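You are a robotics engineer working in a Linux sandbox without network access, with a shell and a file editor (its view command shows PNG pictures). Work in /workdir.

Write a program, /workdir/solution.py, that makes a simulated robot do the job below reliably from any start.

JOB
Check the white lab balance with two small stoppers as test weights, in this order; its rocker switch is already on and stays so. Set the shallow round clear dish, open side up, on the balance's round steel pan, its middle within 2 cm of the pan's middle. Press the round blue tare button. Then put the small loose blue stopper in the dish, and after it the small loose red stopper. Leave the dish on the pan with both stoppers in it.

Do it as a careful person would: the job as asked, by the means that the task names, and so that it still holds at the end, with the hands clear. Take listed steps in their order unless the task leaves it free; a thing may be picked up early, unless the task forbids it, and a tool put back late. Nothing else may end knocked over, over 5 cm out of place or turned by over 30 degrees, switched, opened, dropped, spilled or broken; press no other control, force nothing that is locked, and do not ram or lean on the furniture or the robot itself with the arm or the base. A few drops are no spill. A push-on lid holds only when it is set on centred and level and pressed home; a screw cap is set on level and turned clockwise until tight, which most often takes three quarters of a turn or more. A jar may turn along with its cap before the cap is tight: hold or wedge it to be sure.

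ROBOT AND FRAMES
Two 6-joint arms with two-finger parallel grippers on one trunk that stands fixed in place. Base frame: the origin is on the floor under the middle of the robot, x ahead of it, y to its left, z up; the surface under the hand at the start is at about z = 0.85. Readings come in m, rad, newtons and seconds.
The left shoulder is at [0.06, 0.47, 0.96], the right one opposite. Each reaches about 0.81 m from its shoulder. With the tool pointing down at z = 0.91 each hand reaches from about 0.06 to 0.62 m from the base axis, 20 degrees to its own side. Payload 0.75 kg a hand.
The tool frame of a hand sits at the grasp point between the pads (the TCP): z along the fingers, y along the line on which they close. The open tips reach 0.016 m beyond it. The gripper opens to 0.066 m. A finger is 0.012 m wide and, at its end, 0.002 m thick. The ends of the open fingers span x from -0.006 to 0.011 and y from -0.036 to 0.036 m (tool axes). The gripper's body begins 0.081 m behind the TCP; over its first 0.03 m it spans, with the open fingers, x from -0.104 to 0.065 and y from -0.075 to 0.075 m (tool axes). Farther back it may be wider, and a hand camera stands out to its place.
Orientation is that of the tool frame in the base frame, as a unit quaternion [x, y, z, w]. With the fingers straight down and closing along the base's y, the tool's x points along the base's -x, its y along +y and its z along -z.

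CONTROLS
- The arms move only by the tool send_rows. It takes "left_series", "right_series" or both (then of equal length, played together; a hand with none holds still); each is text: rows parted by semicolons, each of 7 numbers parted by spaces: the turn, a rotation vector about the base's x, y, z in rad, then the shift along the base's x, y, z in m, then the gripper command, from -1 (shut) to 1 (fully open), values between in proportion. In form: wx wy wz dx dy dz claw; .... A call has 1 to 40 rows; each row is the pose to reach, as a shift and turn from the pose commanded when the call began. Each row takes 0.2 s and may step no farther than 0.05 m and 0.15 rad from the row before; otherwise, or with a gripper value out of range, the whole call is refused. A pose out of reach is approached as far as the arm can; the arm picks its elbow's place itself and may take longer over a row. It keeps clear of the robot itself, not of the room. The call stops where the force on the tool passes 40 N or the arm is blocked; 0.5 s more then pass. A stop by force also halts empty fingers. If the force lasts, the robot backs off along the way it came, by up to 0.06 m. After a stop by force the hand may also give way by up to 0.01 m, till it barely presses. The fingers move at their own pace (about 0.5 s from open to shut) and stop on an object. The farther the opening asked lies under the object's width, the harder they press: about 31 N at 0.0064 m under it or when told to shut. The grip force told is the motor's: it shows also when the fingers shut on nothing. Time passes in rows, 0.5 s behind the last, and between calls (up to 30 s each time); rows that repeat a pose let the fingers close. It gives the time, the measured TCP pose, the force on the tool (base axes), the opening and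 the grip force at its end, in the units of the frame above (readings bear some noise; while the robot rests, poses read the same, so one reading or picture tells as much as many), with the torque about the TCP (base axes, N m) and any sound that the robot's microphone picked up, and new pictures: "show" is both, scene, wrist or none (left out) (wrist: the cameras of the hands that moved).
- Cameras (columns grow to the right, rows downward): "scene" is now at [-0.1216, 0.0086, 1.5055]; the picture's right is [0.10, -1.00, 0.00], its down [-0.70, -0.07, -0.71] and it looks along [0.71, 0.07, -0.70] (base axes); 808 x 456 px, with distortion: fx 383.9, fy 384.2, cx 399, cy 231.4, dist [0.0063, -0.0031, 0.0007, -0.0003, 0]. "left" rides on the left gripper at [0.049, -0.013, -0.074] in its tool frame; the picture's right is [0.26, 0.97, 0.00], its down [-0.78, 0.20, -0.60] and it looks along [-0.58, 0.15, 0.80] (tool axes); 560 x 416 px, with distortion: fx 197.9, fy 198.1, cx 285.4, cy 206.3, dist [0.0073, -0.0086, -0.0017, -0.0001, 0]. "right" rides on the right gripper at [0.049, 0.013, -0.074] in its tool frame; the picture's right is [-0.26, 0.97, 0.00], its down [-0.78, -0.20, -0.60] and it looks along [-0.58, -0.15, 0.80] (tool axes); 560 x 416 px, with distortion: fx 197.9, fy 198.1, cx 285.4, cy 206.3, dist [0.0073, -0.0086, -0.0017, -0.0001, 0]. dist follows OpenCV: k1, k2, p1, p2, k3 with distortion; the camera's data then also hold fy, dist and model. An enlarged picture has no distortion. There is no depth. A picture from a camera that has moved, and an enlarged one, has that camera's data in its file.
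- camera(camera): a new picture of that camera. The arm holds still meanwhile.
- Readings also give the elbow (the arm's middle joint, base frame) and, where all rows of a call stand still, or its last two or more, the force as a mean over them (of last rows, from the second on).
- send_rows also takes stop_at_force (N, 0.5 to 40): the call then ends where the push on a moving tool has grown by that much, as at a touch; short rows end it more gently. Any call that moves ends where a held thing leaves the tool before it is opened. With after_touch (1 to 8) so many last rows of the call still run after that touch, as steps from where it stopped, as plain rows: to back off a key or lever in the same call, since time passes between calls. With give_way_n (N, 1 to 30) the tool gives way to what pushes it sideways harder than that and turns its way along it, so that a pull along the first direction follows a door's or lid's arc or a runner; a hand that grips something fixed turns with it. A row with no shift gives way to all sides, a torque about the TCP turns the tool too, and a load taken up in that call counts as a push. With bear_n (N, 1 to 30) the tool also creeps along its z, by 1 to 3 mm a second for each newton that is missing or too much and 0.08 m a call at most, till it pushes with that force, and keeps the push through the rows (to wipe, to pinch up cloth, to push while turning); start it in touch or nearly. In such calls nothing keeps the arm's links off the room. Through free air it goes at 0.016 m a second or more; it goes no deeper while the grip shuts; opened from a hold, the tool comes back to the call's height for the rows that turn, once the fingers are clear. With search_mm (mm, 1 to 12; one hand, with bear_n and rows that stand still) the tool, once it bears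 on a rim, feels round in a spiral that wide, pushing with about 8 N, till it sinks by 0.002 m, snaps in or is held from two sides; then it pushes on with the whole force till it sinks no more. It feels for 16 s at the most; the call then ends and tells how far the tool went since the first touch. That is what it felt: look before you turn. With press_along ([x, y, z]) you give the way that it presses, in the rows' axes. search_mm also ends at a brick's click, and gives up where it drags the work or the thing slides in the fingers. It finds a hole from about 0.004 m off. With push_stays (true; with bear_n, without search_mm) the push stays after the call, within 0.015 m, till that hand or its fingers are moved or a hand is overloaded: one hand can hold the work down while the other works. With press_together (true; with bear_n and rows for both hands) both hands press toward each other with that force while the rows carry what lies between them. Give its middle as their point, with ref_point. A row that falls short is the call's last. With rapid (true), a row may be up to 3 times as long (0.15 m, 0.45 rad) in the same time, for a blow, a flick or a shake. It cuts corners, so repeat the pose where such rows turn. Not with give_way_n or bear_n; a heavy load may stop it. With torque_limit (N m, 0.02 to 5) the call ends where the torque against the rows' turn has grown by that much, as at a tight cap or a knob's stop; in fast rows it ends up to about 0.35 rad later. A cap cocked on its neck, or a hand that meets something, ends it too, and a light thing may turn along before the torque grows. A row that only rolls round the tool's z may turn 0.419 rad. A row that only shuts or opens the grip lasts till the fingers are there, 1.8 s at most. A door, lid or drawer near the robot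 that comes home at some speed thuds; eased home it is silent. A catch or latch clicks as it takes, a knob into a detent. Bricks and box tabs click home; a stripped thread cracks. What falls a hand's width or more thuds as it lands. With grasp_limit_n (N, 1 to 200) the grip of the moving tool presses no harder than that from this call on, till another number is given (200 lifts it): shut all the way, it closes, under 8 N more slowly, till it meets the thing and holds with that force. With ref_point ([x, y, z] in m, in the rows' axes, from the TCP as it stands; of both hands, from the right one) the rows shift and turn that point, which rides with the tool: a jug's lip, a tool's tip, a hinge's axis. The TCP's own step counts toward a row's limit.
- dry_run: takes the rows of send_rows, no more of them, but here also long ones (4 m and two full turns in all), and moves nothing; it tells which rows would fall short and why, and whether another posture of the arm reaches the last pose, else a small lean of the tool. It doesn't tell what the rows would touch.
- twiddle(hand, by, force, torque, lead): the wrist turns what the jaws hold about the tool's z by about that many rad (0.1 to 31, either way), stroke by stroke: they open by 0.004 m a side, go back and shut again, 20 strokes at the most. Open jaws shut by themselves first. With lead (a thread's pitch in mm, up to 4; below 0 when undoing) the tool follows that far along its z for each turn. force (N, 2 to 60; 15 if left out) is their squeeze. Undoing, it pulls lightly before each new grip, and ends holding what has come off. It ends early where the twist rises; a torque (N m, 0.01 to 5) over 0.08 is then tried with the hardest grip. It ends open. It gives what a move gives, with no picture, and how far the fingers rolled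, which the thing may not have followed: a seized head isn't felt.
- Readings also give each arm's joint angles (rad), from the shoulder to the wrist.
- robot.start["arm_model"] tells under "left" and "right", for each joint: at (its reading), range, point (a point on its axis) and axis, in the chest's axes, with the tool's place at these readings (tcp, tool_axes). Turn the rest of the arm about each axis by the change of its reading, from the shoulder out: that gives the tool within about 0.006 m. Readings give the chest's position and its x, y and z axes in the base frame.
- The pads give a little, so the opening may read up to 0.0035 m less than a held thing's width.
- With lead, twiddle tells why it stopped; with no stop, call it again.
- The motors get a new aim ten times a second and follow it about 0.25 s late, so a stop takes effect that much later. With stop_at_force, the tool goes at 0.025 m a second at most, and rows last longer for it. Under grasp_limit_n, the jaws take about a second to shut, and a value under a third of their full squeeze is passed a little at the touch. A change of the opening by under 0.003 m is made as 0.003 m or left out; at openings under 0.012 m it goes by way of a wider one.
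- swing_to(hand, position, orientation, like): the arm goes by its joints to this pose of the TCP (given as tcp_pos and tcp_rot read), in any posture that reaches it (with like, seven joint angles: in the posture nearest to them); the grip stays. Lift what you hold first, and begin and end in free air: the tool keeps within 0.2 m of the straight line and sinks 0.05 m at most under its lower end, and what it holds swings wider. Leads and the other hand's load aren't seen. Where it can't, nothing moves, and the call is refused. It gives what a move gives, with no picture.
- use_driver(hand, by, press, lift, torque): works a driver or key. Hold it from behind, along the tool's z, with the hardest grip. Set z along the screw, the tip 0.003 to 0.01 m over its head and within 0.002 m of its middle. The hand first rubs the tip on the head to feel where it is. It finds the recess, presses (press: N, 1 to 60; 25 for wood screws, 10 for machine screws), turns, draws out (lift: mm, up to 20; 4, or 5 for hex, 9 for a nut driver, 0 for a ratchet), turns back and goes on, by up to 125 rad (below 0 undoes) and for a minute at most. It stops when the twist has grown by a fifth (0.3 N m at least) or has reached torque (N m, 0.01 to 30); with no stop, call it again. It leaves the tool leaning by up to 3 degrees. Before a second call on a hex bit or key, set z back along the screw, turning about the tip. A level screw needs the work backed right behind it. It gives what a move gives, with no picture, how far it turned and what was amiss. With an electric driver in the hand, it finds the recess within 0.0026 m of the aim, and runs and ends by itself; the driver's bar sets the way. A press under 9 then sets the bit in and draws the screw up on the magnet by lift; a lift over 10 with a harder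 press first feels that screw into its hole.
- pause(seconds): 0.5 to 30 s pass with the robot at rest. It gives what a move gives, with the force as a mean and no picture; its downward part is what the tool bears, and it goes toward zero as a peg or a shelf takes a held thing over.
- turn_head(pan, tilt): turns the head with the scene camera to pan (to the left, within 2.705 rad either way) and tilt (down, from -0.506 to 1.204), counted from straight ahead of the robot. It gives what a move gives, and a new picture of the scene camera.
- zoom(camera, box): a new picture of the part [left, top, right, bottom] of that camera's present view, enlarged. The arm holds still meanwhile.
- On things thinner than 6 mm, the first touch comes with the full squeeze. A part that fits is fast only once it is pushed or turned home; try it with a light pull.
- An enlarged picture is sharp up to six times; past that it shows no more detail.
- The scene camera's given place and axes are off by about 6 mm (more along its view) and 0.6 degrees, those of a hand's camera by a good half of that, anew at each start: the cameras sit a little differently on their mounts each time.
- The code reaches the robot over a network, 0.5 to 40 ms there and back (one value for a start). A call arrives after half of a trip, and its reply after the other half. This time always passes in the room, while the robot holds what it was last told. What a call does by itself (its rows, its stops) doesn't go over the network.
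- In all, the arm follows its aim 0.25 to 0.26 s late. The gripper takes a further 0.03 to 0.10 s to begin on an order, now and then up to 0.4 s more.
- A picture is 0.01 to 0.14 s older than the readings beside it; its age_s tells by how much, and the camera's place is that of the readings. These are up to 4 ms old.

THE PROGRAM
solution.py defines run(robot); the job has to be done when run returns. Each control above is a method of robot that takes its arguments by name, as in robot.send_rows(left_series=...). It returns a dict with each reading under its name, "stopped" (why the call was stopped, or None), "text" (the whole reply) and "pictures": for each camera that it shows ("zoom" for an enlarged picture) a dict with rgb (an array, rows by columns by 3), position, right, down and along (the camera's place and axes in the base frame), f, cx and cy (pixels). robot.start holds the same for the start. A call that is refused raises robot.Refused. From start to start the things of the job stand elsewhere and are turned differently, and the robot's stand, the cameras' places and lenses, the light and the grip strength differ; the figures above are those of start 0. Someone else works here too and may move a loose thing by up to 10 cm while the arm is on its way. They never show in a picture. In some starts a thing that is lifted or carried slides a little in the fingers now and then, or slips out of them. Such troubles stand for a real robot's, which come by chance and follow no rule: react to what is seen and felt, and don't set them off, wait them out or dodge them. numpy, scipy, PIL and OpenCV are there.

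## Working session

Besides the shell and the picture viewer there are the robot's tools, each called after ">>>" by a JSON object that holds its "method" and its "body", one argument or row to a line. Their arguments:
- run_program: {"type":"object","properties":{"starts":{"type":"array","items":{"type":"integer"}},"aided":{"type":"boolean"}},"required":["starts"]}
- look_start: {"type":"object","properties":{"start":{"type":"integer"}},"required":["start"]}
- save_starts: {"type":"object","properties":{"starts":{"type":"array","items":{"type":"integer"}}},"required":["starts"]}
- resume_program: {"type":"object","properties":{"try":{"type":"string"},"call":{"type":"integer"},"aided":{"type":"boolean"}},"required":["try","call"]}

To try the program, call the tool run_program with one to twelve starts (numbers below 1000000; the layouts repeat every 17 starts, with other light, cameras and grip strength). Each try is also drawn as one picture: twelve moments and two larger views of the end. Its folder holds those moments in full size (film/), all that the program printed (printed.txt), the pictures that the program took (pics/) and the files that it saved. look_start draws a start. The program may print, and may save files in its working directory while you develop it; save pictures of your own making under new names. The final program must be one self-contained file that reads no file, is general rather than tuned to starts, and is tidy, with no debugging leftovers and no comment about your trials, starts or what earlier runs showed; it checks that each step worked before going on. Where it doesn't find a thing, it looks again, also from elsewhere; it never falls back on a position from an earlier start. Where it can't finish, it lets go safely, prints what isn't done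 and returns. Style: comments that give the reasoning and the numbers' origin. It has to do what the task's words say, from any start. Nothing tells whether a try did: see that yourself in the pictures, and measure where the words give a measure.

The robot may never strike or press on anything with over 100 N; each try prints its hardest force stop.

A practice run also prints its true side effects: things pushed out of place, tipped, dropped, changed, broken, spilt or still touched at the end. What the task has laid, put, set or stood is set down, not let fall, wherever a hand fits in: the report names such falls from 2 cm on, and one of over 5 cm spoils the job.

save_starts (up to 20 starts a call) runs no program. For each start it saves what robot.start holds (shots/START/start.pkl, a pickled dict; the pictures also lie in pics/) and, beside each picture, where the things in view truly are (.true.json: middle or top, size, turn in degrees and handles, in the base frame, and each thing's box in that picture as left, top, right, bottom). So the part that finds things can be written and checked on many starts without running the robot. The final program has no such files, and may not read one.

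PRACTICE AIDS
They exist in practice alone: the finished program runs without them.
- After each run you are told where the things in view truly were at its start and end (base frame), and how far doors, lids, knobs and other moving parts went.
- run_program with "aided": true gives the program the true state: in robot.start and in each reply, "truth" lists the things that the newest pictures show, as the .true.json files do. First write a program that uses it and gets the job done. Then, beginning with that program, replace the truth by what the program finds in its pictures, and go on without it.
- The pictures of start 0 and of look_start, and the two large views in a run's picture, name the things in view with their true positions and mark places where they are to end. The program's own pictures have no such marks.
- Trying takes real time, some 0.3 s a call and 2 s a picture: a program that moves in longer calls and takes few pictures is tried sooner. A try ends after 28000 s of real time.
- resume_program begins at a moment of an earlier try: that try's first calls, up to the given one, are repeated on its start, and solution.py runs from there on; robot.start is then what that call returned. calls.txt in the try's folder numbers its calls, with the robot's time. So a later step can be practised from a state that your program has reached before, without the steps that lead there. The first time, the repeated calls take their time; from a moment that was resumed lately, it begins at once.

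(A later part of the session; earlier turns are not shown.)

```bash
cd /workdir && cat -n src/3_arm.py
```

```text
     1	# ---------------------------------------------------------------- the arms
     2	
     3	OPEN = 0.066                # full opening of the gripper
     4	TRAVEL_HEIGHT = BENCH + 0.16        # the fingertips pass 35 mm over the tallest instrument
     5	
     6	# The fingers lean about their closing line, so the pads stay upright. At 30 degrees the
     7	# elbow is still well bent over the pan; near the shoulder the wrist needs less, and
     8	# beyond 35 the hand's camera nears the bench.
     9	LEAN, LEANS = math.radians(30), np.radians([20, 25, 30, 35])
    10	
    11	# Friction lets a joint rest this far to either side of its command (shoulder to wrist;
    12	# measured by going back and forth). At the tool that makes 2 cm of lost motion.
    13	PLAY = np.array([0.004, 0.02, 0.011, 0.005, 0.008, 0.007])
    14	# A joint's turn that shifts the fingertips by about 1 mm; smaller ones are not chased.
    15	FINE = np.array([0.002, 0.002, 0.002, 0.006, 0.003, 0.015])
    16	
    17	# The true hand differs from its readings as if each joint read wrong by a fixed angle
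    18	# and the whole arm stood a little elsewhere. These are the usual sizes of those errors.
    19	ERROR_SIZES = np.array([0.025, 0.035, 0.035, 0.06, 0.04, 0.04, 0.006, 0.006, 0.008])
    20	
    21	
    22	def hand_rotation(heading, lean):
    23	    """Fingers down and closing across the heading, their tips leant towards it."""
    24	    return turn(heading * UP) @ turn([0.0, -lean, 0.0]) @ np.diag([-1.0, 1.0, -1.0])
    25	
    26	
    27	def tool_pose(tip, rotation):
    28	    """The pose that puts the point between the fingertips at this place."""
    29	    return make_pose(tip - rotation @ TIP, rotation)
    30	
    31	
    32	def drawn_back(pose, distance):
    33	    return nudged(pose, -distance * pose[:3, 2])
    34	
    35	
    36	def approach(grip):
    37	    """The way to a grip: over everything on the bench, then to where the hand's camera first looks.
    38	
    39	    From 9 cm the fingers are clear of things even when they are 2 cm off their mark.
    40	    """
    41	    hover = drawn_back(grip, 0.09)
    42	    return [nudged(hover, max(0.0, TRAVEL_HEIGHT - place(hover, TIP)[2]) * UP), hover]
    43	
    44	
    45	@dataclass
    46	class Push:
    47	    held_back: float        # how far the tips stayed above their goal
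    48	    force: float            # upward force on the tool, friction included
    49	    heard: str
    50	
    51	
    52	class Arm:
    53	    """One arm. All poses given and returned are true ones, as far as they are known."""
    54	
    55	    def __init__(self, robot, hand):
    56	        self.robot, self.hand = robot, hand
    57	        model = robot.start['arm_model'][hand]
    58	        chest = make_pose(robot.start['chest position'], np.transpose(robot.start['chest axes']))
    59	        self.used = np.linalg.norm(model['axis'], axis=1) > 0.5     # one of the seven is a dummy
    60	        self.axes = unit(np.array(model['axis'])[self.used] @ chest[:3, :3].T)
    61	        self.pivots = place(chest, model['point'])[self.used]
    62	        self.model_joints = np.array(model['at'])[self.used]
    63	        self.limits = np.array(model['range'])[self.used]
    64	        tool_axes = Rotation.from_matrix(np.transpose(model['tool_axes'])).as_matrix()
    65	        self.model_tool = chest @ make_pose(model['tcp'], tool_axes)
    66	        self.reading = robot.start
    67	        self.eye = View(robot.start['pictures'][hand])
    68	        self.mount = np.linalg.inv(self.read_pose) @ self.eye.pose
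    69	        self.opening = self.width               # as commanded
    70	        self.slack = np.zeros(6)                # command less reading, within the play
    71	        self.trail = []                         # poses passed since the last grip
    72	        self.tried = []                         # poses of all grips attempted
    73	        self.camera_shift = None                # of the camera on its mount, in tool axes
    74	        # A Kalman filter holds the nine errors and the place of the thing being watched.
    75	        self.belief = np.zeros(12)
    76	        self.doubt = np.diag(np.r_[ERROR_SIZES, 1.0, 1.0, 1.0] ** 2)
    77	
    78	    @property
    79	    def joints(self):
    80	        return np.array(self.reading[self.hand + '_joint angles'])[self.used]
    81	
    82	    @property
    83	    def width(self):
    84	        return self.reading[self.hand + '_width']
    85	
    86	    @property
    87	    def force(self):
    88	        return np.array(self.reading[self.hand + '_wrist_force'])
    89	
    90	    @property
    91	    def holding(self):
    92	        """Told to shut, empty fingers read under 0.5 mm; on the dish's wall they read over 2."""
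    93	        return self.opening == 0 and self.width > 0.0012
    94	
    95	    @property
    96	    def read_pose(self):
    97	        rotation = Rotation.from_quat(self.reading[self.hand + '_tcp_rot']).as_matrix()
    98	        return make_pose(self.reading[self.hand + '_tcp_pos'], rotation)
    99	
   100	    @property
   101	    def pose(self):
   102	        return self.pose_at(self.joints)
   103	
   104	    @property
   105	    def tip(self):
   106	        return place(self.pose, TIP)
   107	
   108	    # -- kinematics
   109	
   110	    def chain(self, joints):
   111	        """The tool's pose at these joint angles, and its Jacobian (shift, turn)."""
   112	        moved, axes, pivots = np.eye(4), [], []
   113	        for axis, pivot, angle in zip(self.axes, self.pivots, joints - self.model_joints):
   114	            axes.append(moved[:3, :3] @ axis)
   115	            pivots.append(place(moved, pivot))
   116	            rotation = turn(axis * angle)
   117	            moved = moved @ make_pose(pivot - rotation @ pivot, rotation)
   118	        pose = moved @ self.model_tool
   119	        return pose, np.hstack([np.cross(axes, pose[:3, 3] - pivots), axes]).T
   120	
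   121	    def pose_at(self, joints):
   122	        return nudged(self.chain(joints + self.belief[:6])[0], self.belief[6:9])
   123	
   124	    def solve(self, goal, joints):
   125	        """Joint readings near these that put the tool at the goal, or None."""
   126	        goal, joints = nudged(goal, -self.belief[6:9]), joints + self.belief[:6]
   127	        for _ in range(25):
   128	            pose, slopes = self.chain(joints)
   129	            miss = np.r_[goal[:3, 3] - pose[:3, 3], turn_between(pose, goal)]
   130	            if np.abs(miss).max() < 2e-5:
   131	                return joints - self.belief[:6]
   132	            step = np.linalg.solve(slopes.T @ slopes + 1e-6 * np.eye(6), slopes.T @ miss)
   133	            joints = joints + step * min(1.0, 0.4 / np.abs(step).max())
   134	        return None
   135	
   136	    def heading_to(self, point):
   137	        return math.atan2(point[1] - self.pivots[0][1], point[0] - self.pivots[0][0])
   138	
   139	    def margin(self, goal):
   140	        """How far (rad) the joints stay from stops and awkward postures at the goal.
   141	
   142	        The arm is straight at an elbow reading of 0.3; under 0.85, the joints' friction
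   143	        alone can read as the 40 N that stop a move. With the wrist within 0.3 of straight,
   144	        a small turn of the tool takes a big one of the joints. Below zero means don't go.
   145	        """
   146	        shoulder = self.heading_to(goal[:3, 3]) * self.axes[0][2]
   147	        joints = self.solve(goal, np.array([shoulder, 0.6, 1.4, 0.0, 0.9, shoulder]))
   148	        if joints is None:
   149	            return -1.0
   150	        to_stops = np.minimum(joints - self.limits[:, 0], self.limits[:, 1] - joints).min()
   151	        return min(to_stops - 0.08, joints[2] - 0.85, joints[4] - 0.3, 1.5 - abs(joints[3]))
   152	
   153	    # -- moving
   154	
   155	    def send(self, commands, touching=False):
   156	        """Lead the arm's command through these joint angles."""
   157	        start = self.chain(self.joints + self.slack)[0]
   158	        rows = [np.zeros(6)]
   159	        for command in commands:
   160	            pose = self.chain(command)[0]
   161	            row = np.r_[turn_between(start, pose), pose[:3, 3] - start[:3, 3]]
   162	            step = row - rows[-1]                       # a row may span 0.15 rad and 0.05 m
   163	            parts = 1 + int(max(np.linalg.norm(step[:3]) / 0.145, np.linalg.norm(step[3:]) / 0.048))
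   164	            rows.extend(np.linspace(rows[-1], row, parts + 1)[1:])
   165	        claw = min(1.0, 2 * self.opening / OPEN - 1)
   166	        series = '; '.join(' '.join(f'{value:.5f}' for value in (*row, claw)) for row in rows[1:])
   167	        self.reading = self.robot.send_rows(**{self.hand + '_series': series})
   168	        if self.reading['stopped']:
   169	            self.slack = np.zeros(6)
   170	            raise Setback(f'the {self.hand} arm was stopped ({self.reading["stopped"]})')
   171	        # In free air, any lag beyond the play is sag that the next move need not undo.
   172	        lag = commands[-1] - self.joints
   173	        self.slack = lag if touching else np.clip(lag, -PLAY, PLAY)
   174	
   175	    def move(self, goal, pace=0.022, touching=False):
   176	        """Go straight to the goal, gently at both ends, at `pace` a row on average."""
   177	        start = self.pose
   178	        shift, spin = goal[:3, 3] - start[:3, 3], turn_between(start, goal)
   179	        count = 2 + int(max(np.linalg.norm(shift) / pace, np.linalg.norm(spin) / 0.08))
   180	        if count > 24:                                  # leaves room within a call's 40 rows
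   181	            self.move(nudged(start, shift / 2, spin / 2), pace)
   182	            self.move(goal, pace)
   183	            return
   184	        self.trail.append(start)
   185	        # Each joint's command runs ahead of it by the play, in the way it is going.
   186	        # After a brisk move the joints coast through about a third of that.
   187	        play = PLAY * np.interp(np.linalg.norm(shift) / count, (0.003, 0.012), (1.0, 0.65))
   188	        joints, slack, commands = self.joints, self.slack, []
   189	        for part in (1 - np.cos(np.linspace(0, math.pi, count + 1)[1:])) / 2:
   190	            following = self.solve(nudged(start, part * shift, part * spin), joints)
   191	            if following is None:
   192	                raise Setback(f'the way is out of the {self.hand} arm\'s reach')
   193	            slack = np.clip(slack + 2 * play * (following - joints) / FINE, -play, play)
   194	            joints = following
   195	            commands.append(joints + slack)
   196	        self.send(commands, touching)
   197	
   198	    def settle(self, goal, tolerance=0.002, pace=0.012):
   199	        """Move and correct until the fingertips are at the goal.
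   200	
   201	        Friction scatters each stop by about 2 mm, so every further try is content with
   202	        a little less. Tips that stay too high twice running are resting on something.
   203	        """
   204	        too_high = 0
   205	        for attempt in range(6):
   206	            self.move(goal, pace)
   207	            miss = self.tip - place(goal, TIP)
   208	            if np.linalg.norm(miss) < tolerance + 0.0005 * attempt:
   209	                return
   210	            too_high = too_high + 1 if miss[2] > tolerance + 0.002 else 0
   211	            if too_high == 2:
   212	                break
   213	        raise Setback(f'something is in the {self.hand} hand\'s way')
   214	
   215	    def push_down(self, distance):
   216	        """Command the tool down by this much; returns what was felt and heard there.
   217	
   218	        The arm gives about 1 mm for each newton, so this is a gentle push. The command
   219	        is then taken back to where the tool is, which takes the load off again.
   220	        """
   221	        goal = nudged(self.pose, -distance * UP)
   222	        self.move(goal, pace=0.003, touching=True)
   223	        push = Push(self.tip[2] - place(goal, TIP)[2], self.force[2], self.reading.get('heard') or '')
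   224	        self.send([self.joints])
   225	        return push
   226	
   227	    def set_opening(self, opening):
   228	        self.opening, self.trail = opening, []
   229	        self.send([self.joints + self.slack] * 3)
   230	
   231	    # -- seeing
   232	
   233	    def look(self, points):
   234	        """An enlarged view of the hand camera that takes in these points."""
   235	        carrier = self.pose @ make_pose(0.0 if self.camera_shift is None else self.camera_shift)
   236	        self.eye.pose = carrier @ self.mount
   237	        view = enlarge(self.robot, self.hand, self.eye, points)
   238	        view.pose = carrier @ np.linalg.inv(self.read_pose) @ view.pose
   239	        if self.camera_shift is not None:
   240	            for side, piece in itertools.product((-1, 1), FINGER_PIECES):
   241	                view.hide(place(self.pose, on_finger(piece, side, self.width)))
   242	        return view
   243	
   244	    def locate_camera(self):
   245	        """Find how the camera sits, from where it sees the open fingers against the bench."""
   246	        side = np.sign(self.pivots[0][1])
   247	        self.set_opening(OPEN)
   248	        for x, y in ((0.3, 0.3), (0.27, 0.2), (0.3, 0.38)):
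   249	            spot = np.array([x, side * y, BENCH + 0.15])
   250	            self.move(make_pose(spot, hand_rotation(self.heading_to(spot), 0.0)))
   251	            edges = [on_finger(line, finger, self.width) for line in FINGER_EDGES for finger in (-1, 1)]
   252	            view = self.look(place(self.pose, np.vstack(edges) * [1.5, 1.3, 1.2]))
   253	            shift = find_fingers(view, self.pose, self.width)
   254	            if shift is not None:
   255	                self.camera_shift = -shift
   256	                return
   257	        raise Setback(f'the {self.hand} camera does not show its fingers')
   258	
   259	    def learn(self, view, seen, known, new, turn_doubt=(10.0, 10.0, 10.0)):
   260	        """Correct the arm's errors by a sighting; returns the thing's corrected pose.
   261	
   262	        seen is the pose that the view shows. Of the known pose only the height counts,
   263	        and the rotation within turn_doubt (about x, y, z). The thing's place is compared
   264	        with its last sighting, unless it is new or has been moved.
   265	        """
   266	        tool, slopes = self.pose, self.chain(self.joints + self.belief[:6])[1]
   267	        point, ray = seen[:3, 3], seen[:3, 3] - view.origin
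   268	        # The errors drift with posture and load: a tenth of their size between looks.
   269	        self.doubt[:9, :9] += np.diag((0.1 * ERROR_SIZES) ** 2)
   270	        effect = np.zeros((6, 12))
   271	        effect[:3, :6] = slopes[:3] + np.cross(slopes[3:].T, point - tool[:3, 3]).T
   272	        effect[:3, 6:] = np.hstack([np.eye(3), -np.eye(3)])
   273	        effect[3:, :6] = slopes[3:]
   274	        # A picture gives the direction to about 0.5 mm, the distance to about 1.5 %.
   275	        noise = np.diag(np.r_[[0.0005] * 3, turn_doubt] ** 2)
   276	        noise[:3, :3] += np.outer(ray, ray) * 0.015 ** 2
   277	        jump = point - self.belief[9:]
   278	        expected = (effect @ self.doubt @ effect.T + noise)[:3, :3]
   279	        if new or jump @ np.linalg.solve(expected, jump) > 25:      # five standard deviations
   280	            self.belief[9:] = point[0], point[1], known[2, 3]
   281	            self.doubt[9:], self.doubt[:, 9:] = 0.0, 0.0
   282	            self.doubt[9:, 9:] = np.diag([0.1, 0.1, 0.001 if known[2, 3] < BALANCE_TOP + 0.001 else 0.006]) ** 2
   283	        miss = np.r_[point - self.belief[9:], turn_between(known, seen)]
   284	        gain = self.doubt @ effect.T @ np.linalg.inv(effect @ self.doubt @ effect.T + noise)
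   285	        self.belief -= gain @ miss
   286	        self.doubt -= gain @ effect @ self.doubt
   287	        return make_pose(self.belief[9:], (self.pose @ np.linalg.inv(tool) @ seen)[:3, :3])
```

```bash
cd /workdir && cat -n src/4_scene.py
```

```text
     1	# ---------------------------------------------------------------- the survey
     2	
     3	# The head looks at the bench before the left arm first, then to either side of that.
     4	# Each time two overlapping discs of bench are enlarged: (middle, radius) at no pan.
     5	HEAD_PANS, HEAD_TILT = (0.1, 0.45, -0.25), 0.85
     6	TILES = [((0.44, 0.16, BENCH), 0.26), ((0.38, -0.2, BENCH), 0.24)]
     7	HEAD_DOUBT = (0.01, 0.02)       # how far its pose may be off: shift, turn
     8	
     9	
    10	class Scene:
    11	    """What the head camera shows. It errs by up to 2 cm, but alike for nearby things."""
    12	
    13	    def __init__(self, robot):
    14	        self.views, self.balance, self.dish, self.stoppers = [], None, None, {}
    15	        for pan in HEAD_PANS:
    16	            whole = View(robot.turn_head(pan=pan, tilt=HEAD_TILT)['pictures']['scene'])
    17	            tiles = [enlarge(robot, 'scene', whole, around(turn(pan * UP) @ middle, radius))
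    18	                     for middle, radius in TILES]
    19	            self.views += tiles
    20	            self.seek_balance(tiles)
    21	            if self.balance is not None:
    22	                close_up = enlarge(robot, 'scene', whole, around(place(self.balance, BALANCE_MIDDLE), 0.14))
    23	                self.seek_things(close_up, tiles)
    24	            if self.complete:
    25	                break
    26	
    27	    @property
    28	    def complete(self):
    29	        return self.dish is not None and len(self.stoppers) == 2
    30	
    31	    @property
    32	    def pan(self):
    33	        return place(self.balance, PAN_TOP)
    34	
    35	    @property
    36	    def dish_on_pan(self):
    37	        """The job allows 20 mm; 4 of them are kept for the error of the measurement."""
    38	        return self.dish is not None and flat_distance(self.dish[:3, 3], self.pan) < 0.016
    39	
    40	    def in_dish(self, colour):
    41	        return (colour in self.stoppers and self.dish is not None
    42	                and flat_distance(self.stoppers[colour].pose[:3, 3], self.dish[:3, 3]) < DISH_RADIUS - 0.003)
    43	
    44	    def align(self, balance):
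    45	        """Shift everything so that the balance stands at this place."""
    46	        shift = balance[:3, 3] - self.balance[:3, 3]
    47	        for pose in (self.balance, self.dish, *(thing.pose for thing in (*self.stoppers.values(), *self.views))):
    48	            if pose is not None:
    49	                pose[:3, 3] += shift
    50	
    51	    def support(self, points):
    52	        """Height of the surface under these points: pan, balance or bench."""
    53	        spots = local(self.balance, points)
    54	        on_pan = np.linalg.norm(spots[..., :2] - PAN_TOP[:2], axis=-1) < PAN_RADIUS
    55	        return np.where(on_pan, self.pan[2], np.where(within(BODY, spots), BALANCE_TOP, BENCH))
    56	
    57	    def among_instruments(self, points):
    58	        """The other instruments stand in a row to the right, their knobs in line with the balance's front."""
    59	        spots = local(self.balance, points)
    60	        return (spots[..., 0] > BODY[0] - 0.002) & (spots[..., 1] < BODY[2] - 0.07)
    61	
    62	    def seek_balance(self, views):
    63	        for view in views:
    64	            seen = find_balance(view, np.arange(-0.6, 0.61, 0.1), HEAD_DOUBT) if self.balance is None else None
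    65	            if seen is not None:
    66	                origin = view.on_level(view.project(seen[:3, 3]), BALANCE_TOP)
    67	                self.balance = standing_balance(make_pose(origin, seen[:3, :3]))
    68	
    69	    def at_rest(self, view, pose, underside):
    70	        """The pose moved along the line of sight until its underside meets what is below."""
    71	        places = view.on_level(view.project(pose[:3, 3]), np.arange(BENCH + 0.12, BENCH, -0.0005)[:, None])
    72	        points = places[:, None] + underside @ pose[:3, :3].T
    73	        return make_pose(places[(points[..., 2] <= self.support(points)).any(axis=1).argmax()], pose[:3, :3])
    74	
    75	    def seek_things(self, close_up, tiles):
    76	        """Add what is still missing, from a view of the balance and views of the bench."""
    77	        self.seek_dish(close_up, tiles)
    78	        for colour in ('blue', 'red'):
    79	            if colour not in self.stoppers:
    80	                self.seek_stopper([close_up, *tiles], colour)
    81	
    82	    def seek_dish(self, close_up, tiles):
    83	        """Level on the balance or the bench; else, as after a slip, propped on the balance's front or aslant on top."""
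    84	        middle = place(self.balance, BALANCE_MIDDLE) + (PAN_TOP[2] + DISH_HEIGHT) * UP
    85	        searches = [(close_up, [make_pose(middle)], 0.13)]
    86	        searches += [(view, [make_pose(view.on_level(view.size / 2, BENCH + DISH_HEIGHT))], 0.3) for view in tiles]
    87	        # An 88 mm dish props on a 52 mm step at 36 degrees or more.
    88	        front = place(self.balance, [BODY[0] - 0.035, BALANCE_MIDDLE[1], -0.013])
    89	        searches += [(view, [make_pose(front, turn(-slant * self.balance[:3, 1])) for slant in (0.7, 0.9)], 0.08)
    90	                     for view in tiles]
    91	        searches += [(close_up, [make_pose(middle, turn(slant * axis)) for slant in (0.12, 0.24, 0.36)
    92	                                 for axis in circle(8)], 0.15)]
    93	        underside = np.vstack([around(-DISH_HEIGHT * UP, radius) for radius in (0.02, 0.038)])
    94	        for view, guesses, extent in searches:
    95	            seen = find_dish(view, guesses, extent, HEAD_DOUBT) if self.dish is None else None
    96	            if seen is None or view.shows(view.project(place(seen, DISH_RIM[0]))).mean() < 0.7:
    97	                continue
    98	            slant = -righting(seen[:3, 2])
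    99	            pose = make_pose(seen[:3, 3], turn(slant * (np.linalg.norm(slant) > 0.06)))
   100	            resting = self.at_rest(view, pose, underside)
   101	            # The pan is round too, but a third wider: taken for the dish, it would hang in the air.
   102	            distances = np.linalg.norm(np.array([seen[:3, 3], resting[:3, 3]]) - view.origin, axis=1)
   103	            if np.ptp(distances) < 0.07 * distances[1]:
   104	                self.dish = resting
   105	
   106	    def seek_stopper(self, views, colour):
   107	        """The patch that best has a stopper's size and outline and is no part of an instrument."""
   108	        found = []
   109	        for view in views:
   110	            button = view.project(place(self.balance, BUTTON_TOP))
   111	            for blob in colour_blobs(view, colour):
   112	                sighted = make_pose(view.origin + view.ray(blob_middle(blob)))
   113	                point = self.at_rest(view, sighted, np.array([-0.011 * UP]))[:3, 3]
   114	                if (self.among_instruments(point - [0.01, 0, 0]) or not 0.012 < blob_width(view, blob, point) < 0.021
   115	                        or cv2.pointPolygonTest(blob, tuple(button), True) > -1):
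   116	                    continue
   117	                stopper = fit_stopper(view, blob, point)
   118	                underside = np.array([-stopper.depth * stopper.pose[2, :3]])
   119	                found.append(Stopper(self.at_rest(view, stopper.pose, underside), stopper.misfit))
   120	        best = min(found, key=lambda stopper: stopper.misfit, default=None)
   121	        if best is not None and best.misfit < 0.0005:
   122	            self.stoppers[colour] = best
   123	
   124	
   125	# ---------------------------------------------------------------- room for the hand
   126	
   127	def hand_points(opening):
   128	    """Points on the edges of both fingers and of the gripper's body, in the tool's frame."""
   129	    body = list(itertools.product((-0.104, 0.065), (-0.075, 0.075), (-0.081, -0.111)))
   130	    pieces = [on_finger(piece, side, opening) for side in (-1, 1) for piece in FINGER_PIECES] + [body]
   131	    return np.vstack([np.linspace(a, b, 7) for piece in pieces for a, b in itertools.combinations(piece, 2)])
   132	
   133	
   134	class Terrain:
   135	    """A height map of everything in the hand's way, the thing to be gripped left out."""
   136	
   137	    CELL, CORNER, SHAPE = 0.002, np.array([0.1, -0.6]), (350, 600)
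   138	    GAPS = (0.0, 0.002, 0.004, 0.006, 0.008, 0.012, 0.016, 0.03, 0.05)
   139	
   140	    def __init__(self, scene, without):
   141	        cells = np.stack(np.indices(self.SHAPE), axis=-1) * self.CELL + self.CORNER
   142	        ground = np.dstack([cells, np.full(self.SHAPE, BENCH)])
   143	        heights = scene.support(ground)
   144	
   145	        def raise_ring(middle, inner, outer, top):
   146	            distance = np.linalg.norm(cells - middle[:2], axis=-1)
   147	            ring = (distance >= inner) & (distance <= outer)
   148	            heights[ring] = np.maximum(heights[ring], top)
   149	
   150	        # Sharp edges on the plain bench are things that lie there, like the thermometer.
   151	        # Dish and stoppers are cut out of the pictures and put in by their own shapes.
   152	        shapes = [place(stopper.pose, 1.6 * STOPPER_POINTS) for stopper in scene.stoppers.values()]
   153	        if scene.dish is not None:
   154	            shapes.append(np.vstack([around(scene.dish[:3, 3] + rise * UP, DISH_RADIUS + 0.007)
   155	                                     for rise in (0.0, -DISH_HEIGHT)]))
   156	        for view in scene.views:
   157	            for shape in shapes:
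   158	                view.hide(shape)
   159	            pixels = view.project(ground)
   160	            edges = sample(ndimage.gaussian_gradient_magnitude(view.light, 1.0), pixels) > 0.04
   161	            patches = ndimage.label(edges & view.shows(pixels), np.ones((3, 3)))[0]
   162	            large = np.bincount(patches.ravel())[patches] > 15       # smaller ones are shadows or specks
   163	            heights[(patches > 0) & large & (heights == BENCH)] = BENCH + 0.012
   164	        heights[scene.among_instruments(ground)] = BENCH + 0.125         # the tallest of them
   165	        for control in ([0.0, 0.0, 0.0], [0.0, -0.031, 0.0]):            # tare button, rocker switch
   166	            raise_ring(place(scene.balance, control), 0.0, 0.013, BALANCE_TOP + 0.01)
   167	        if scene.dish is not None and without != 'dish':
   168	            raise_ring(scene.dish[:3, 3], DISH_RADIUS - 0.002, DISH_RADIUS + 0.001, scene.dish[2, 3])
   169	        for colour, stopper in scene.stoppers.items():
   170	            if colour != without:
   171	                raise_ring(stopper.pose[:3, 3], 0.0, 0.013 if stopper.lying else 0.008, stopper.pose[2, 3] + 0.008)
   172	        # The same map with everything widened by each gap in turn.
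   173	        sizes = [2 * round(gap / self.CELL) + 1 for gap in self.GAPS]
   174	        self.widened = np.array([cv2.dilate(heights.astype(np.float32),
   175	                                            cv2.getStructuringElement(cv2.MORPH_ELLIPSE, (size, size)))
   176	                                 for size in sizes])
   177	
   178	    def gap(self, points):
   179	        """How far the points stay sideways from anything that rises above them.
   180	
   181	        Where some of them are buried it is below zero, the more so the more are.
   182	        """
   183	        cells = np.clip(np.round((points[:, :2] - self.CORNER) / self.CELL).astype(int), 0, np.array(self.SHAPE) - 1)
   184	        buried = self.widened[:, cells[:, 0], cells[:, 1]] >= points[:, 2]
   185	        free = ~buried.any(axis=1)
   186	        return self.GAPS[free.sum() - 1] if free.any() else -0.005 - 0.1 * buried[0].mean()
   187	
   188	
   189	@dataclass
   190	class Plan:
   191	    pose: np.ndarray
   192	    gap: float
   193	
   194	
   195	def best_plan(arm, terrain, poses, opening):
   196	    """Of the poses that the arm reaches, the one with most room round the hand, or None.
   197	
   198	    More than 16 mm of room gains nothing; then the pose wins that has the usual lean
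   199	    and points most nearly away from the shoulder, as that keeps the wrist untwisted.
   200	    A grip like an earlier one at the same place loses 10 mm, so that a second attempt
   201	    looks from elsewhere; but a pose without room never beats one with room.
   202	    """
   203	    points = hand_points(opening)
   204	
   205	    def merit(plan):
   206	        natural = hand_rotation(arm.heading_to(plan.pose[:3, 3]), LEAN)
   207	        twist = np.linalg.norm(turn_between(make_pose(0.0, natural), plan.pose))
   208	        repeats = sum(flat_distance(old[:3, 3], plan.pose[:3, 3]) < 0.025
   209	                      and np.linalg.norm(turn_between(old, plan.pose)) < 0.5 for old in arm.tried)
   210	        return plan.gap > 0, min(plan.gap, 0.016) - 0.002 * twist - 0.01 * repeats
   211	
   212	    for plan in sorted((Plan(pose, terrain.gap(place(pose, points))) for pose in poses), key=merit, reverse=True):
   213	        if all(arm.margin(pose) > 0 for pose in (plan.pose, *approach(plan.pose))):
   214	            return plan
   215	    return None
```

```bash
cd /workdir && cat -n src/5_job.py; cat dev/hook.py dev/ed.py
```

```text
     1	# ---------------------------------------------------------------- the job
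     2	
     3	HEADINGS = np.radians(np.arange(-100, 101, 10))
     4	# Views of 28 cm across that together cover the bench within the arms' reach.
     5	SEARCH_SPOTS = [(0.58, 0.24, BALANCE_TOP + 0.02), (0.38, 0.3, BENCH), (0.36, 0.07, BENCH), (0.36, -0.18, BENCH)]
     6	LIFT = 0.035                # carrying height: over a 19 mm stopper, yet a slip is a short fall
     7	DISH_OPENING, STOPPER_OPENING = 0.026, 0.036        # each leaves 11 mm to either side
     8	
     9	
    10	def dish_grips(dish):
    11	    """Poses that pinch the dish's wall, the tips just over its floor."""
    12	    for heading, lean, side in itertools.product(HEADINGS, LEANS[:3], (1, -1)):
    13	        rotation = hand_rotation(heading, lean)
    14	        yield dish @ tool_pose(side * DISH_RADIUS * rotation[:, 1] + (DISH_FLOOR + 0.004 - DISH_HEIGHT) * UP, rotation)
    15	
    16	
    17	def stopper_grips(stopper):
    18	    """Poses that take a stopper across its head or, lying, by its ends; the tips stay 4 mm off the ground."""
    19	    for heading, lean in itertools.product(HEADINGS, LEANS):
    20	        rotation = hand_rotation(heading, lean)
    21	        if not 0.3 < abs(rotation[:, 1] @ stopper.pose[:3, 2]) < 0.98:
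    22	            past_middle = min(0.005, stopper.depth - 0.004) / math.cos(lean)
    23	            yield tool_pose(stopper.pose[:3, 3] + past_middle * rotation[:, 2], rotation)
    24	
    25	
    26	def stopper_releases(gripped, held, target):
    27	    """Poses that bring a held stopper to the target, tilted by no more than 6 degrees.
    28	
    29	    It would topple from 22, so it rocks back upright when let go.
    30	    """
    31	    for heading, lean in itertools.product(HEADINGS, LEANS):
    32	        if abs(lean - math.acos(-gripped[2, 2])) < 0.11:
    33	            rotation = hand_rotation(heading, lean)
    34	            yield make_pose(target - rotation @ held, rotation)
    35	
    36	
    37	class Job:
    38	
    39	    def __init__(self, robot):
    40	        self.robot = robot
    41	        self.left, self.right = Arm(robot, 'left'), Arm(robot, 'right')
    42	        self.scene = None
    43	        self.fix = None             # the left arm's joints and the balance from its tool, when last seen
    44	        self.tared = False
    45	
    46	    def survey(self):
    47	        self.park()
    48	        scene = self.scene = Scene(self.robot)
    49	        if scene.balance is not None and self.fix is not None:
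    50	            # Head and hand differ by up to 3 cm; by more, the balance has been moved.
    51	            if flat_distance(scene.balance[:3, 3], self.balance[:3, 3]) < 0.045:
    52	                scene.align(self.balance)
    53	            else:
    54	                self.fix = None
    55	        if not scene.complete:
    56	            self.search()
    57	        if scene.balance is None:
    58	            raise Setback('the balance is not in sight')
    59	
    60	    def search(self):
    61	        """Look with the hands' cameras, from close above, for what the head does not show."""
    62	        scene = self.scene
    63	        if scene.balance is not None:
    64	            self.prepare(self.left)
    65	            scene.align(self.balance)
    66	        for spot in np.array(SEARCH_SPOTS):
    67	            arm = self.left if spot[1] > 0 else self.right
    68	            # The camera looks 36 degrees ahead of the fingers, so they stay short of the spot.
    69	            heading = arm.heading_to(spot)
    70	            tip = np.r_[spot[:2] - 0.18 * turn(heading * UP)[:2, 0], TRAVEL_HEIGHT]
    71	            arm.opening = OPEN
    72	            arm.move(tool_pose(tip, hand_rotation(heading, 0.15)))
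    73	            view = arm.look(around(spot, 0.14))
    74	            scene.seek_balance([view])
    75	            if scene.balance is not None:
    76	                scene.seek_things(view, [view])
    77	            if scene.complete:
    78	                break
    79	        self.park()
    80	
    81	    def park(self):
    82	        """Each hand goes up over everything on the bench, then out of the head camera's view."""
    83	        for arm in (self.left, self.right):
    84	            goal = make_pose([0.3, arm.pivots[0][1], BENCH + 0.3], hand_rotation(0.0, 0.0))
    85	            if np.linalg.norm(arm.pose[:3, 3] - goal[:3, 3]) > 0.03:
    86	                rise = TRAVEL_HEIGHT - arm.tip[2]
    87	                if rise > 0.01:
    88	                    arm.move(drawn_back(arm.pose, -rise / arm.pose[2, 2]))
    89	                arm.move(goal, pace=0.03)
    90	
    91	    # -- sightings by a hand's camera
    92	
    93	    @property
    94	    def balance(self):
    95	        """Where the left arm finds the balance, whatever it has learnt about itself since."""
    96	        joints, from_tool = self.fix
    97	        return standing_balance(self.left.pose_at(joints) @ from_tool)
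    98	
    99	    def sight_balance(self):
   100	        arm, known = self.left, self.scene.balance
   101	        view = arm.look(place(known, corners(np.add(PANEL, [-0.04, 0.04, -0.04, 0.04]))))
   102	        headings = math.atan2(known[1, 0], known[0, 0]) + np.arange(-0.21, 0.22, 0.07)
   103	        seen = find_balance(view, headings, (0.015, 0.07))
   104	        if seen is None:
   105	            raise Setback('the hand\'s camera does not show the balance')
   106	        pose = arm.learn(view, seen, known, True, (0.006, 0.006, 0.02))
   107	        self.fix = arm.joints, np.linalg.inv(arm.pose) @ pose
   108	
   109	    def sight_dish(self, arm, expected, new):
   110	        view = arm.look(around(expected[:3, 3], DISH_RADIUS + 0.03))
   111	        # The arm's errors leave the distance open by 14 mm; the head tells a slant only to a third.
   112	        sight_line, slant = unit(expected[:3, 3] - view.origin), righting(expected[:3, 2]) / 3
   113	        guesses = [nudged(expected, farther * sight_line, part * slant)
   114	                   for part in (0, -1, 1) for farther in (0.0, -0.007, 0.007, -0.014, 0.014)]
   115	        tilt_doubt = 0.04 + np.linalg.norm(slant)
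   116	        seen = find_dish(view, guesses, 0.035, (0.006, tilt_doubt))
   117	        if seen is None:
   118	            raise Setback('the dish is not where it was')
   119	        return arm.learn(view, seen, expected, new, (tilt_doubt, tilt_doubt, 10.0))[:3, 3]
   120	
   121	    def sight_stopper(self, colour, arm, expected, new):
   122	        view = arm.look(around(expected[:3, 3], 0.045 if new else 0.02))
   123	        distance = np.linalg.norm(expected[:3, 3] - view.origin)
   124	        found = []
   125	        for blob in colour_blobs(view, colour):
   126	            point = view.origin + distance * view.ray(blob_middle(blob))
   127	            if 0.012 < blob_width(view, blob, point) < 0.023 and view.shows(blob).all():
   128	                found.append(fit_stopper(view, blob, point))
   129	        best = min(found, key=lambda stopper: stopper.misfit, default=None)
   130	        if best is None or best.misfit > 0.0005:
   131	            raise Setback(f'the {colour} stopper is not where it was')
   132	        return arm.learn(view, best.pose, expected, new)[:3, 3]
   133	
   134	    def sight_held_dish(self, arm, held):
   135	        """The dish's pose in the tool's frame: it may have slid or swung between the pads."""
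   136	        if not arm.holding:
   137	            raise Setback('the dish is not in the hand')
   138	        view = arm.look(around(place(arm.pose, held[:3, 3]), DISH_RADIUS + 0.015))
   139	        pinch = make_pose(TIP - 0.004 * UP)
   140	        guesses = [arm.pose @ nudged(pinch, 0.0, [0.0, swing, 0.0]) @ np.linalg.inv(pinch) @ held
   141	                   for swing in (0.0, -0.1, 0.1, -0.2, 0.2, -0.35, 0.35)]
   142	        seen = find_dish(view, guesses, 0.012, (0.004, 0.05))
   143	        if seen is None:
   144	            return held
   145	        seen = np.linalg.inv(arm.pose) @ seen
   146	        # From so near, the wall shows several lines: tilt and height are only good to
   147	        # 7 degrees and 8 mm. Within that, the dish is taken to have stayed in its plane.
   148	        x, y, rise = local(held, seen[:3, 3])
   149	        if abs(rise) < 0.008 and seen[:3, 2] @ held[:3, 2] > math.cos(0.13):
   150	            return held @ make_pose([x, y, 0.0])
   151	        return seen
   152	
   153	    def over_button(self, arm, height):
   154	        button = place(self.scene.balance, BUTTON_TOP)
   155	        return tool_pose(button + height * UP, hand_rotation(arm.heading_to(button), LEANS[0]))
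   156	
   157	    def prepare(self, arm):
   158	        """Learn the errors of an arm before its first use."""
   159	        if arm.camera_shift is None:
   160	            arm.locate_camera()
   161	        if arm is self.left and self.fix is None:
   162	            arm.move(self.over_button(arm, 0.09))
   163	            self.sight_balance()
   164	
   165	    # -- picking up, carrying, setting down
   166	
   167	    def close_in(self, arm, grip, thing, opening, sight):
   168	        """Bring the open fingers round a thing, along their length; returns where it is."""
   169	        self.prepare(arm)
   170	        arm.opening = opening
   171	        arm.tried.append(grip)
   172	        for pose in approach(grip):
   173	            arm.move(pose)
   174	        first = sight(arm, thing, True) - thing[:3, 3]
   175	        arm.settle(drawn_back(nudged(grip, first), 0.03), 0.004)
   176	        shift = sight(arm, nudged(thing, first), False) - thing[:3, 3]
   177	        if flat_distance(shift, first) > 0.015:
   178	            raise Setback('the thing was moved')
   179	        arm.settle(nudged(grip, shift), pace=0.006)
   180	        return nudged(thing, shift)
   181	
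   182	    def carry_to_balance(self, arm, held, reach, stand):
   183	        """Bring the held point, with a thing of this reach round it, to a pose over the balance.
   184	
   185	        It stays low along a lane in front of the instruments, and rises only before the balance.
   186	        """
   187	        balance = self.balance
   188	        start, end = local(balance, place(arm.pose, held)), local(balance, place(stand, held))
   189	        lane = BODY[0] - reach - 0.055
   190	        way = []
   191	        if start[2] < LIFT:         # lifted from lower than the balance's top
   192	            if start[0] > lane:
   193	                way.append(([lane, start[1], start[2]], arm.pose[:3, :3]))
   194	            way += [([lane, end[1], start[2]], stand[:3, :3]), ([lane, end[1], end[2]], stand[:3, :3])]
   195	        for point, rotation in way:
   196	            arm.move(make_pose(place(balance, point) - rotation @ held, rotation))
   197	        arm.move(stand)
   198	
   199	    def set_down(self, arm, pose, opening):
   200	        """Lower the held thing until it rests on what is under it, and let go."""
   201	        arm.move(nudged(pose, 0.014 * UP), pace=0.005)
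   202	        # In free air the tool ends within 2 mm of its goal, and friction reads the same
   203	        # to 2 N from one downward move to the next. More of either is a touch.
   204	        to_go, friction = max(0.0, arm.pose[2, 3] - pose[2, 3]), arm.force[2]
   205	        pushes = (arm.push_down(distance) for distance in (to_go + 0.003, 0.005, 0.005, 0.005))
   206	        if not any(push.held_back > 0.002 or push.force > friction + 3 for push in pushes):
   207	            raise Setback('nothing was felt under the thing')
   208	        arm.set_opening(opening)
   209	        # Straight up: on a slant the elbow would start before the shoulder and dip the tips.
   210	        arm.move(nudged(arm.pose, 0.04 * UP), pace=0.008)
   211	
   212	    # -- the steps
   213	
   214	    def place_dish(self):
   215	        arm, scene = self.left, self.scene
   216	        if scene.dish is None:
   217	            raise Setback('the dish is not in sight')
   218	        # With a stopper in it the dish has had its tare; a second one would cancel the stopper's weight.
   219	        self.tared = self.tared and scene.in_dish('blue')
   220	        if scene.support(scene.dish[:3, 3]) > BENCH:
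   221	            self.fix = None         # it missed the pan's middle, so the balance is sighted anew
   222	        plan = best_plan(arm, Terrain(scene, 'dish'), dish_grips(scene.dish), DISH_OPENING)
   223	        if plan is None:
   224	            raise Setback('the dish is out of reach')
   225	        dish = self.close_in(arm, plan.pose, scene.dish, DISH_OPENING, self.sight_dish)
   226	        arm.set_opening(0.0)
   227	        held = np.linalg.inv(arm.pose) @ dish
   228	        arm.settle(nudged(arm.pose, LIFT * UP), 0.005, pace=0.008)
   229	        held = self.sight_held_dish(arm, held)
   230	        self.carry_to_balance(arm, held[:3, 3], DISH_RADIUS, self.dish_over_pan(held, LIFT))
   231	        held = self.sight_held_dish(arm, held)
   232	        self.set_down(arm, self.dish_over_pan(held, 0.0), 0.013)
   233	
   234	    def dish_over_pan(self, held, height):
   235	        """The hand's pose that holds the dish over the pan's middle, as level as the arm's reach allows."""
   236	        # Pushing down, the soft arm also slides outwards: each of the three settings-down
   237	        # nudges the dish 3 to 5 mm away from the shoulder, so it starts 8 mm short.
   238	        rim = place(self.balance, PAN_TOP) + (DISH_HEIGHT + height) * UP
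   239	        rim -= 0.008 * turn(self.left.heading_to(rim) * UP)[:, 0]
   240	        natural = hand_rotation(self.left.heading_to(rim), LEAN)
   241	        for part in (1.0, 0.5, 0.0):
   242	            rotation = turn(part * righting(natural @ held[:3, 2])) @ natural
   243	            pose = make_pose(rim - rotation @ held[:3, 3], rotation)
   244	            if self.left.margin(pose) > 0:
   245	                return pose
   246	        raise Setback('the pan is out of reach')
   247	
   248	    def press_tare(self):
   249	        arm = self.left
   250	        self.prepare(arm)
   251	        arm.opening = 0.0
   252	        arm.move(self.over_button(arm, 0.09))
   253	        rotation = self.over_button(arm, 0.0)[:3, :3]
   254	        # The leaning tips touch with their rear edge, which lies 4.5 mm behind their middle.
   255	        aim = BUTTON_TOP + 0.003 * unit(rotation[:, 2] * [1, 1, 0]) @ self.scene.balance[:3, :3]
   256	        for height, tolerance in ((0.04, 0.005), (0.01, 0.003)):
   257	            self.sight_balance()
   258	            arm.settle(tool_pose(place(self.balance, aim) + height * UP, rotation), tolerance, pace=0.008)
   259	        # The button travels 2.5 mm; the rest of each push is taken up by the arm's give.
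   260	        to_go = arm.tip[2] - place(self.balance, BUTTON_TOP)[2]
   261	        self.tared = any('click' in arm.push_down(distance).heard for distance in (to_go + 0.009, 0.011, 0.015))
   262	        arm.move(nudged(arm.pose, 0.04 * UP), pace=0.008)
   263	        if not self.tared:
   264	            raise Setback('the tare button did not click')
   265	
   266	    def check_held(self, arm, colour):
   267	        if not 0.008 < arm.width < 0.021:
   268	            raise Setback(f'the {colour} stopper is not in the hand')
   269	
   270	    def pick_stopper(self, arm, colour, plan):
   271	        """Returns the middle of its head in the tool's frame, and the hand's pose at the grip."""
   272	        middle = self.close_in(arm, plan.pose, self.scene.stoppers[colour].pose, STOPPER_OPENING,
   273	                               functools.partial(self.sight_stopper, colour))[:3, 3]
   274	        arm.set_opening(0.0)
   275	        self.check_held(arm, colour)
   276	        gripped = arm.pose
   277	        arm.settle(drawn_back(gripped, -LIFT / gripped[2, 2]), 0.005, pace=0.008)
   278	        self.check_held(arm, colour)
   279	        return local(gripped, middle) * [1, 0, 1], gripped
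   280	
   281	    def hand_over(self, colour, plan, terrain):
   282	        """The right arm, which cannot reach the pan, sets a stopper down where the left can take it."""
   283	        arm, stopper = self.right, self.scene.stoppers[colour]
   284	        spots = [np.array([x, y, BENCH + 0.004]) for x in np.arange(0.27, 0.39, 0.02) for y in np.arange(0.0, 0.15, 0.02)]
   285	        spot = max(spots, key=lambda spot: terrain.gap(spot[None]) - 0.1 * flat_distance(spot, (0.31, 0.06)))
   286	        spot[2] = BENCH + stopper.depth
   287	        held, gripped = self.pick_stopper(arm, colour, plan)
   288	        release = best_plan(arm, terrain, stopper_releases(gripped, held, spot), STOPPER_OPENING)
   289	        if release is None:
   290	            raise Setback('there is no place for the stopper that both arms reach')
   291	        back = local(self.scene.balance, arm.tip)[0] - (BODY[0] - 0.06)
   292	        if back > 0:
   293	            arm.move(nudged(arm.pose, -back * self.scene.balance[:3, 0]))
   294	        arm.move(nudged(release.pose, LIFT * UP))
   295	        self.check_held(arm, colour)
   296	        self.set_down(arm, release.pose, 0.03)
   297	
   298	    def load(self, colour):
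   299	        arm, scene = self.left, self.scene
   300	        if colour not in scene.stoppers:
   301	            raise Setback(f'the {colour} stopper is not in sight')
   302	        stopper, terrain = scene.stoppers[colour], Terrain(scene, colour)
   303	        plan = best_plan(arm, terrain, stopper_grips(stopper), STOPPER_OPENING)
   304	        if plan is None or plan.gap < 0.012:
   305	            other = best_plan(self.right, terrain, stopper_grips(stopper), STOPPER_OPENING)
   306	            if other is not None and (plan is None or other.gap > plan.gap + 0.003):
   307	                self.hand_over(colour, other, terrain)
   308	                return
   309	        if plan is None:
   310	            raise Setback(f'the {colour} stopper is out of reach')
   311	        held, gripped = self.pick_stopper(arm, colour, plan)
   312	
   313	        # The first goes to the far side of the dish, the second across from it.
   314	        rim = scene.dish[:3, 3]
   315	        offset = 0.015 * turn(arm.heading_to(rim) * UP)[:, 0]
   316	        for name, other in scene.stoppers.items():
   317	            if name != colour and scene.in_dish(name):
   318	                taken = (other.pose[:3, 3] - rim) * [1, 1, 0]
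   319	                offset = -unit(taken) * max(0.013, 0.026 - np.linalg.norm(taken))
   320	        spot = rim + offset + (DISH_FLOOR + stopper.depth - DISH_HEIGHT) * UP
   321	        release = best_plan(arm, terrain, stopper_releases(gripped, held, spot), 0.026)
   322	        if release is None:
   323	            raise Setback('the dish is out of reach')
   324	        self.carry_to_balance(arm, held, STOPPER_RADIUS, nudged(release.pose, LIFT * UP))
   325	        seen = self.sight_dish(arm, scene.dish, True)
   326	        self.check_held(arm, colour)
   327	        self.set_down(arm, nudged(release.pose, seen - rim), 0.026)
   328	
   329	    def undone(self):
   330	        """The steps still to do, in their order, as (name, action)."""
   331	        scene = self.scene
   332	        steps = [('dish on the pan', scene.dish_on_pan, self.place_dish),
   333	                 ('tare', self.tared, self.press_tare),
   334	                 ('blue stopper in the dish', scene.in_dish('blue'), lambda: self.load('blue')),
   335	                 ('red stopper in the dish', scene.in_dish('red'), lambda: self.load('red'))]
   336	        return [(name, action) for name, done, action in steps if not done]
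   337	
   338	    def let_go(self):
   339	        """Take whatever is still held back the way it came, and set it down where it was."""
   340	        for arm in (self.left, self.right):
   341	            if arm.holding:
   342	                origin, *way = arm.trail or [arm.pose]
   343	                for pose in way[::-1]:
   344	                    if pose[2, 3] > origin[2, 3] + 0.015:
   345	                        arm.move(pose)
   346	                self.set_down(arm, origin, arm.width + 0.014)
   347	
   348	
   349	def run(robot):
   350	    job = Job(robot)
   351	    undone = ['dish on the pan', 'tare', 'blue stopper in the dish', 'red stopper in the dish']
   352	    for _ in range(20):             # five rounds do the job; the rest are for setbacks
   353	        try:
   354	            job.let_go()
   355	            job.survey()
   356	            steps = job.undone()
   357	            undone = [name for name, _ in steps]
   358	            if not steps:
   359	                print('Done.')
   360	                return
   361	            steps[0][1]()
   362	        except (Setback, robot.Refused) as trouble:
   363	            print('Setback:', trouble)
   364	    try:
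   365	        job.let_go()
   366	        job.park()
   367	    except (Setback, robot.Refused) as trouble:
   368	        print('Setback:', trouble)
   369	    print('Not done:', ', '.join(undone))


# ================= development recorder (not part of the final program)
import pickle, time, traceback
np.set_printoptions(suppress=True, linewidth=200, precision=4)
_LOG, _VIEWS, _NOTES = [], [], []
def _note(*a):
    _NOTES.append('[%d %.0fs] ' % (len(_LOG), _T[0]) + ' '.join(str(x) for x in a))
_T = [0.0]
class _Robot:
    def __init__(s, robot):
        s._r = robot; s.start = robot.start; s.Refused = robot.Refused
        _LOG.append(('start', {}, dict(robot.start)))
    def __getattr__(s, name):
        f = getattr(s._r, name)
        def call(**k):
            r = f(**k)
            _T[0] = r.get('time_s', _T[0]) if r.get('time_s') is not None else _T[0]
            _LOG.append((name, k, dict(r)))
            return r
        return call
def _mm(v): return np.round(np.asarray(v) * 1000, 1)
def _wrap(owner, name, report):
    f = getattr(owner, name) if not isinstance(owner, dict) else owner[name]
    def g(*a, **k):
        try:
            r = f(*a, **k)
        except Setback as e:
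            _note(name, 'SETBACK', e); raise
        t = report(r, *a, **k)
        if t is not None: _note(name, *t)
        return r
    if isinstance(owner, dict): owner[name] = g
    else: setattr(owner, name, g)
def _sound(arm):
    return arm.reading.get('heard') or ''
_wrap(Arm, 'move', lambda r, a, goal, *x, **k: (a.hand[0], 'to', place(goal, TIP).round(3), 'err', _mm(a.tip - place(goal, TIP)), 'rot %.1f' % np.degrees(np.linalg.norm(turn_between(a.pose, goal))), 'F', a.force, 'w', a.width, _sound(a)))
_wrap(Arm, 'push_down', lambda r, a, d: ('held back', _mm(r.held_back), 'Fz', r.force, r.heard, 'tip', a.tip.round(4), 'F', a.force, _sound(a)))
_wrap(Arm, 'set_opening', lambda r, a, o, **k: (o, 'w', a.width, 'grip', a.reading[a.hand + '_finger_force'], _sound(a)))
_wrap(Arm, 'locate_camera', lambda r, a: (_mm(a.camera_shift),))
_wrap(Arm, 'look', lambda r, a, p: _VIEWS.append((len(_LOG) - 1, r.pose.copy(), a.pose.copy(), a.width)))
_wrap(Arm, 'learn', lambda r, a, view, seen, *x, **k: ('seen', seen[:3, 3].round(4), 'n', seen[:3, 2].round(3), '->', r[:3, 3].round(4), 'belief', np.round(a.belief[:9] * 1000).astype(int)))
_wrap(Job, 'sight_held_dish', lambda r, j, a, h: (_mm(r[:3, 3]), 'was', _mm(h[:3, 3]), 'n', r[:3, 2].round(3), 'was', h[:3, 2].round(3)))
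_wrap(Job, 'survey', lambda r, j: ('bal', j.scene.balance[:2, 3].round(4), 'dish', None if j.scene.dish is None else j.scene.dish[:3, 3].round(4), {c: (s.pose[:3, 3].round(4), round(float(s.misfit) * 1000, 2), bool(s.lying)) for c, s in j.scene.stoppers.items()}))
_wrap(globals(), 'best_plan', lambda r, a, *x: (a.hand, None) if r is None else (a.hand, 'gap', r.gap, 'heading %.0f lean %.0f' % (np.degrees(math.atan2(r.pose[1, 2], r.pose[0, 2])), np.degrees(math.acos(-r.pose[2, 2]))), 'margin %.2f' % a.margin(r.pose)))
_wrap(globals(), 'fit_stopper', lambda r, v, b, n: ('misfit %.2f' % (r.misfit * 1000), 'axis', r.pose[:3, 2].round(2)) if np.linalg.norm(v.origin - n) < 0.4 else None)
for _n in ('sight_stopper', 'sight_dish', 'sight_balance', 'close_in', 'set_down', 'check_held', 'place_dish', 'press_tare', 'load', 'hand_over', 'let_go'):
    _wrap(Job, _n, lambda *a, **k: None)
_run = run
def run(robot):
    try:
        _run(_Robot(robot))
    except Exception:
        traceback.print_exc(); print(traceback.format_exc())
    finally:
        pickle.dump((_LOG, _VIEWS), open('log.pkl', 'wb'))
        open('notes.txt', 'w').write('\n'.join(_NOTES) + '\n')
def sub(f,a,b):
    import glob
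    f=glob.glob(f'/workdir/src/{f}_*.py')[0] if isinstance(f,int) else f
    s=open(f).read(); assert s.count(a)==1,(f,a,s.count(a)); open(f,'w').write(s.replace(a,b))
```

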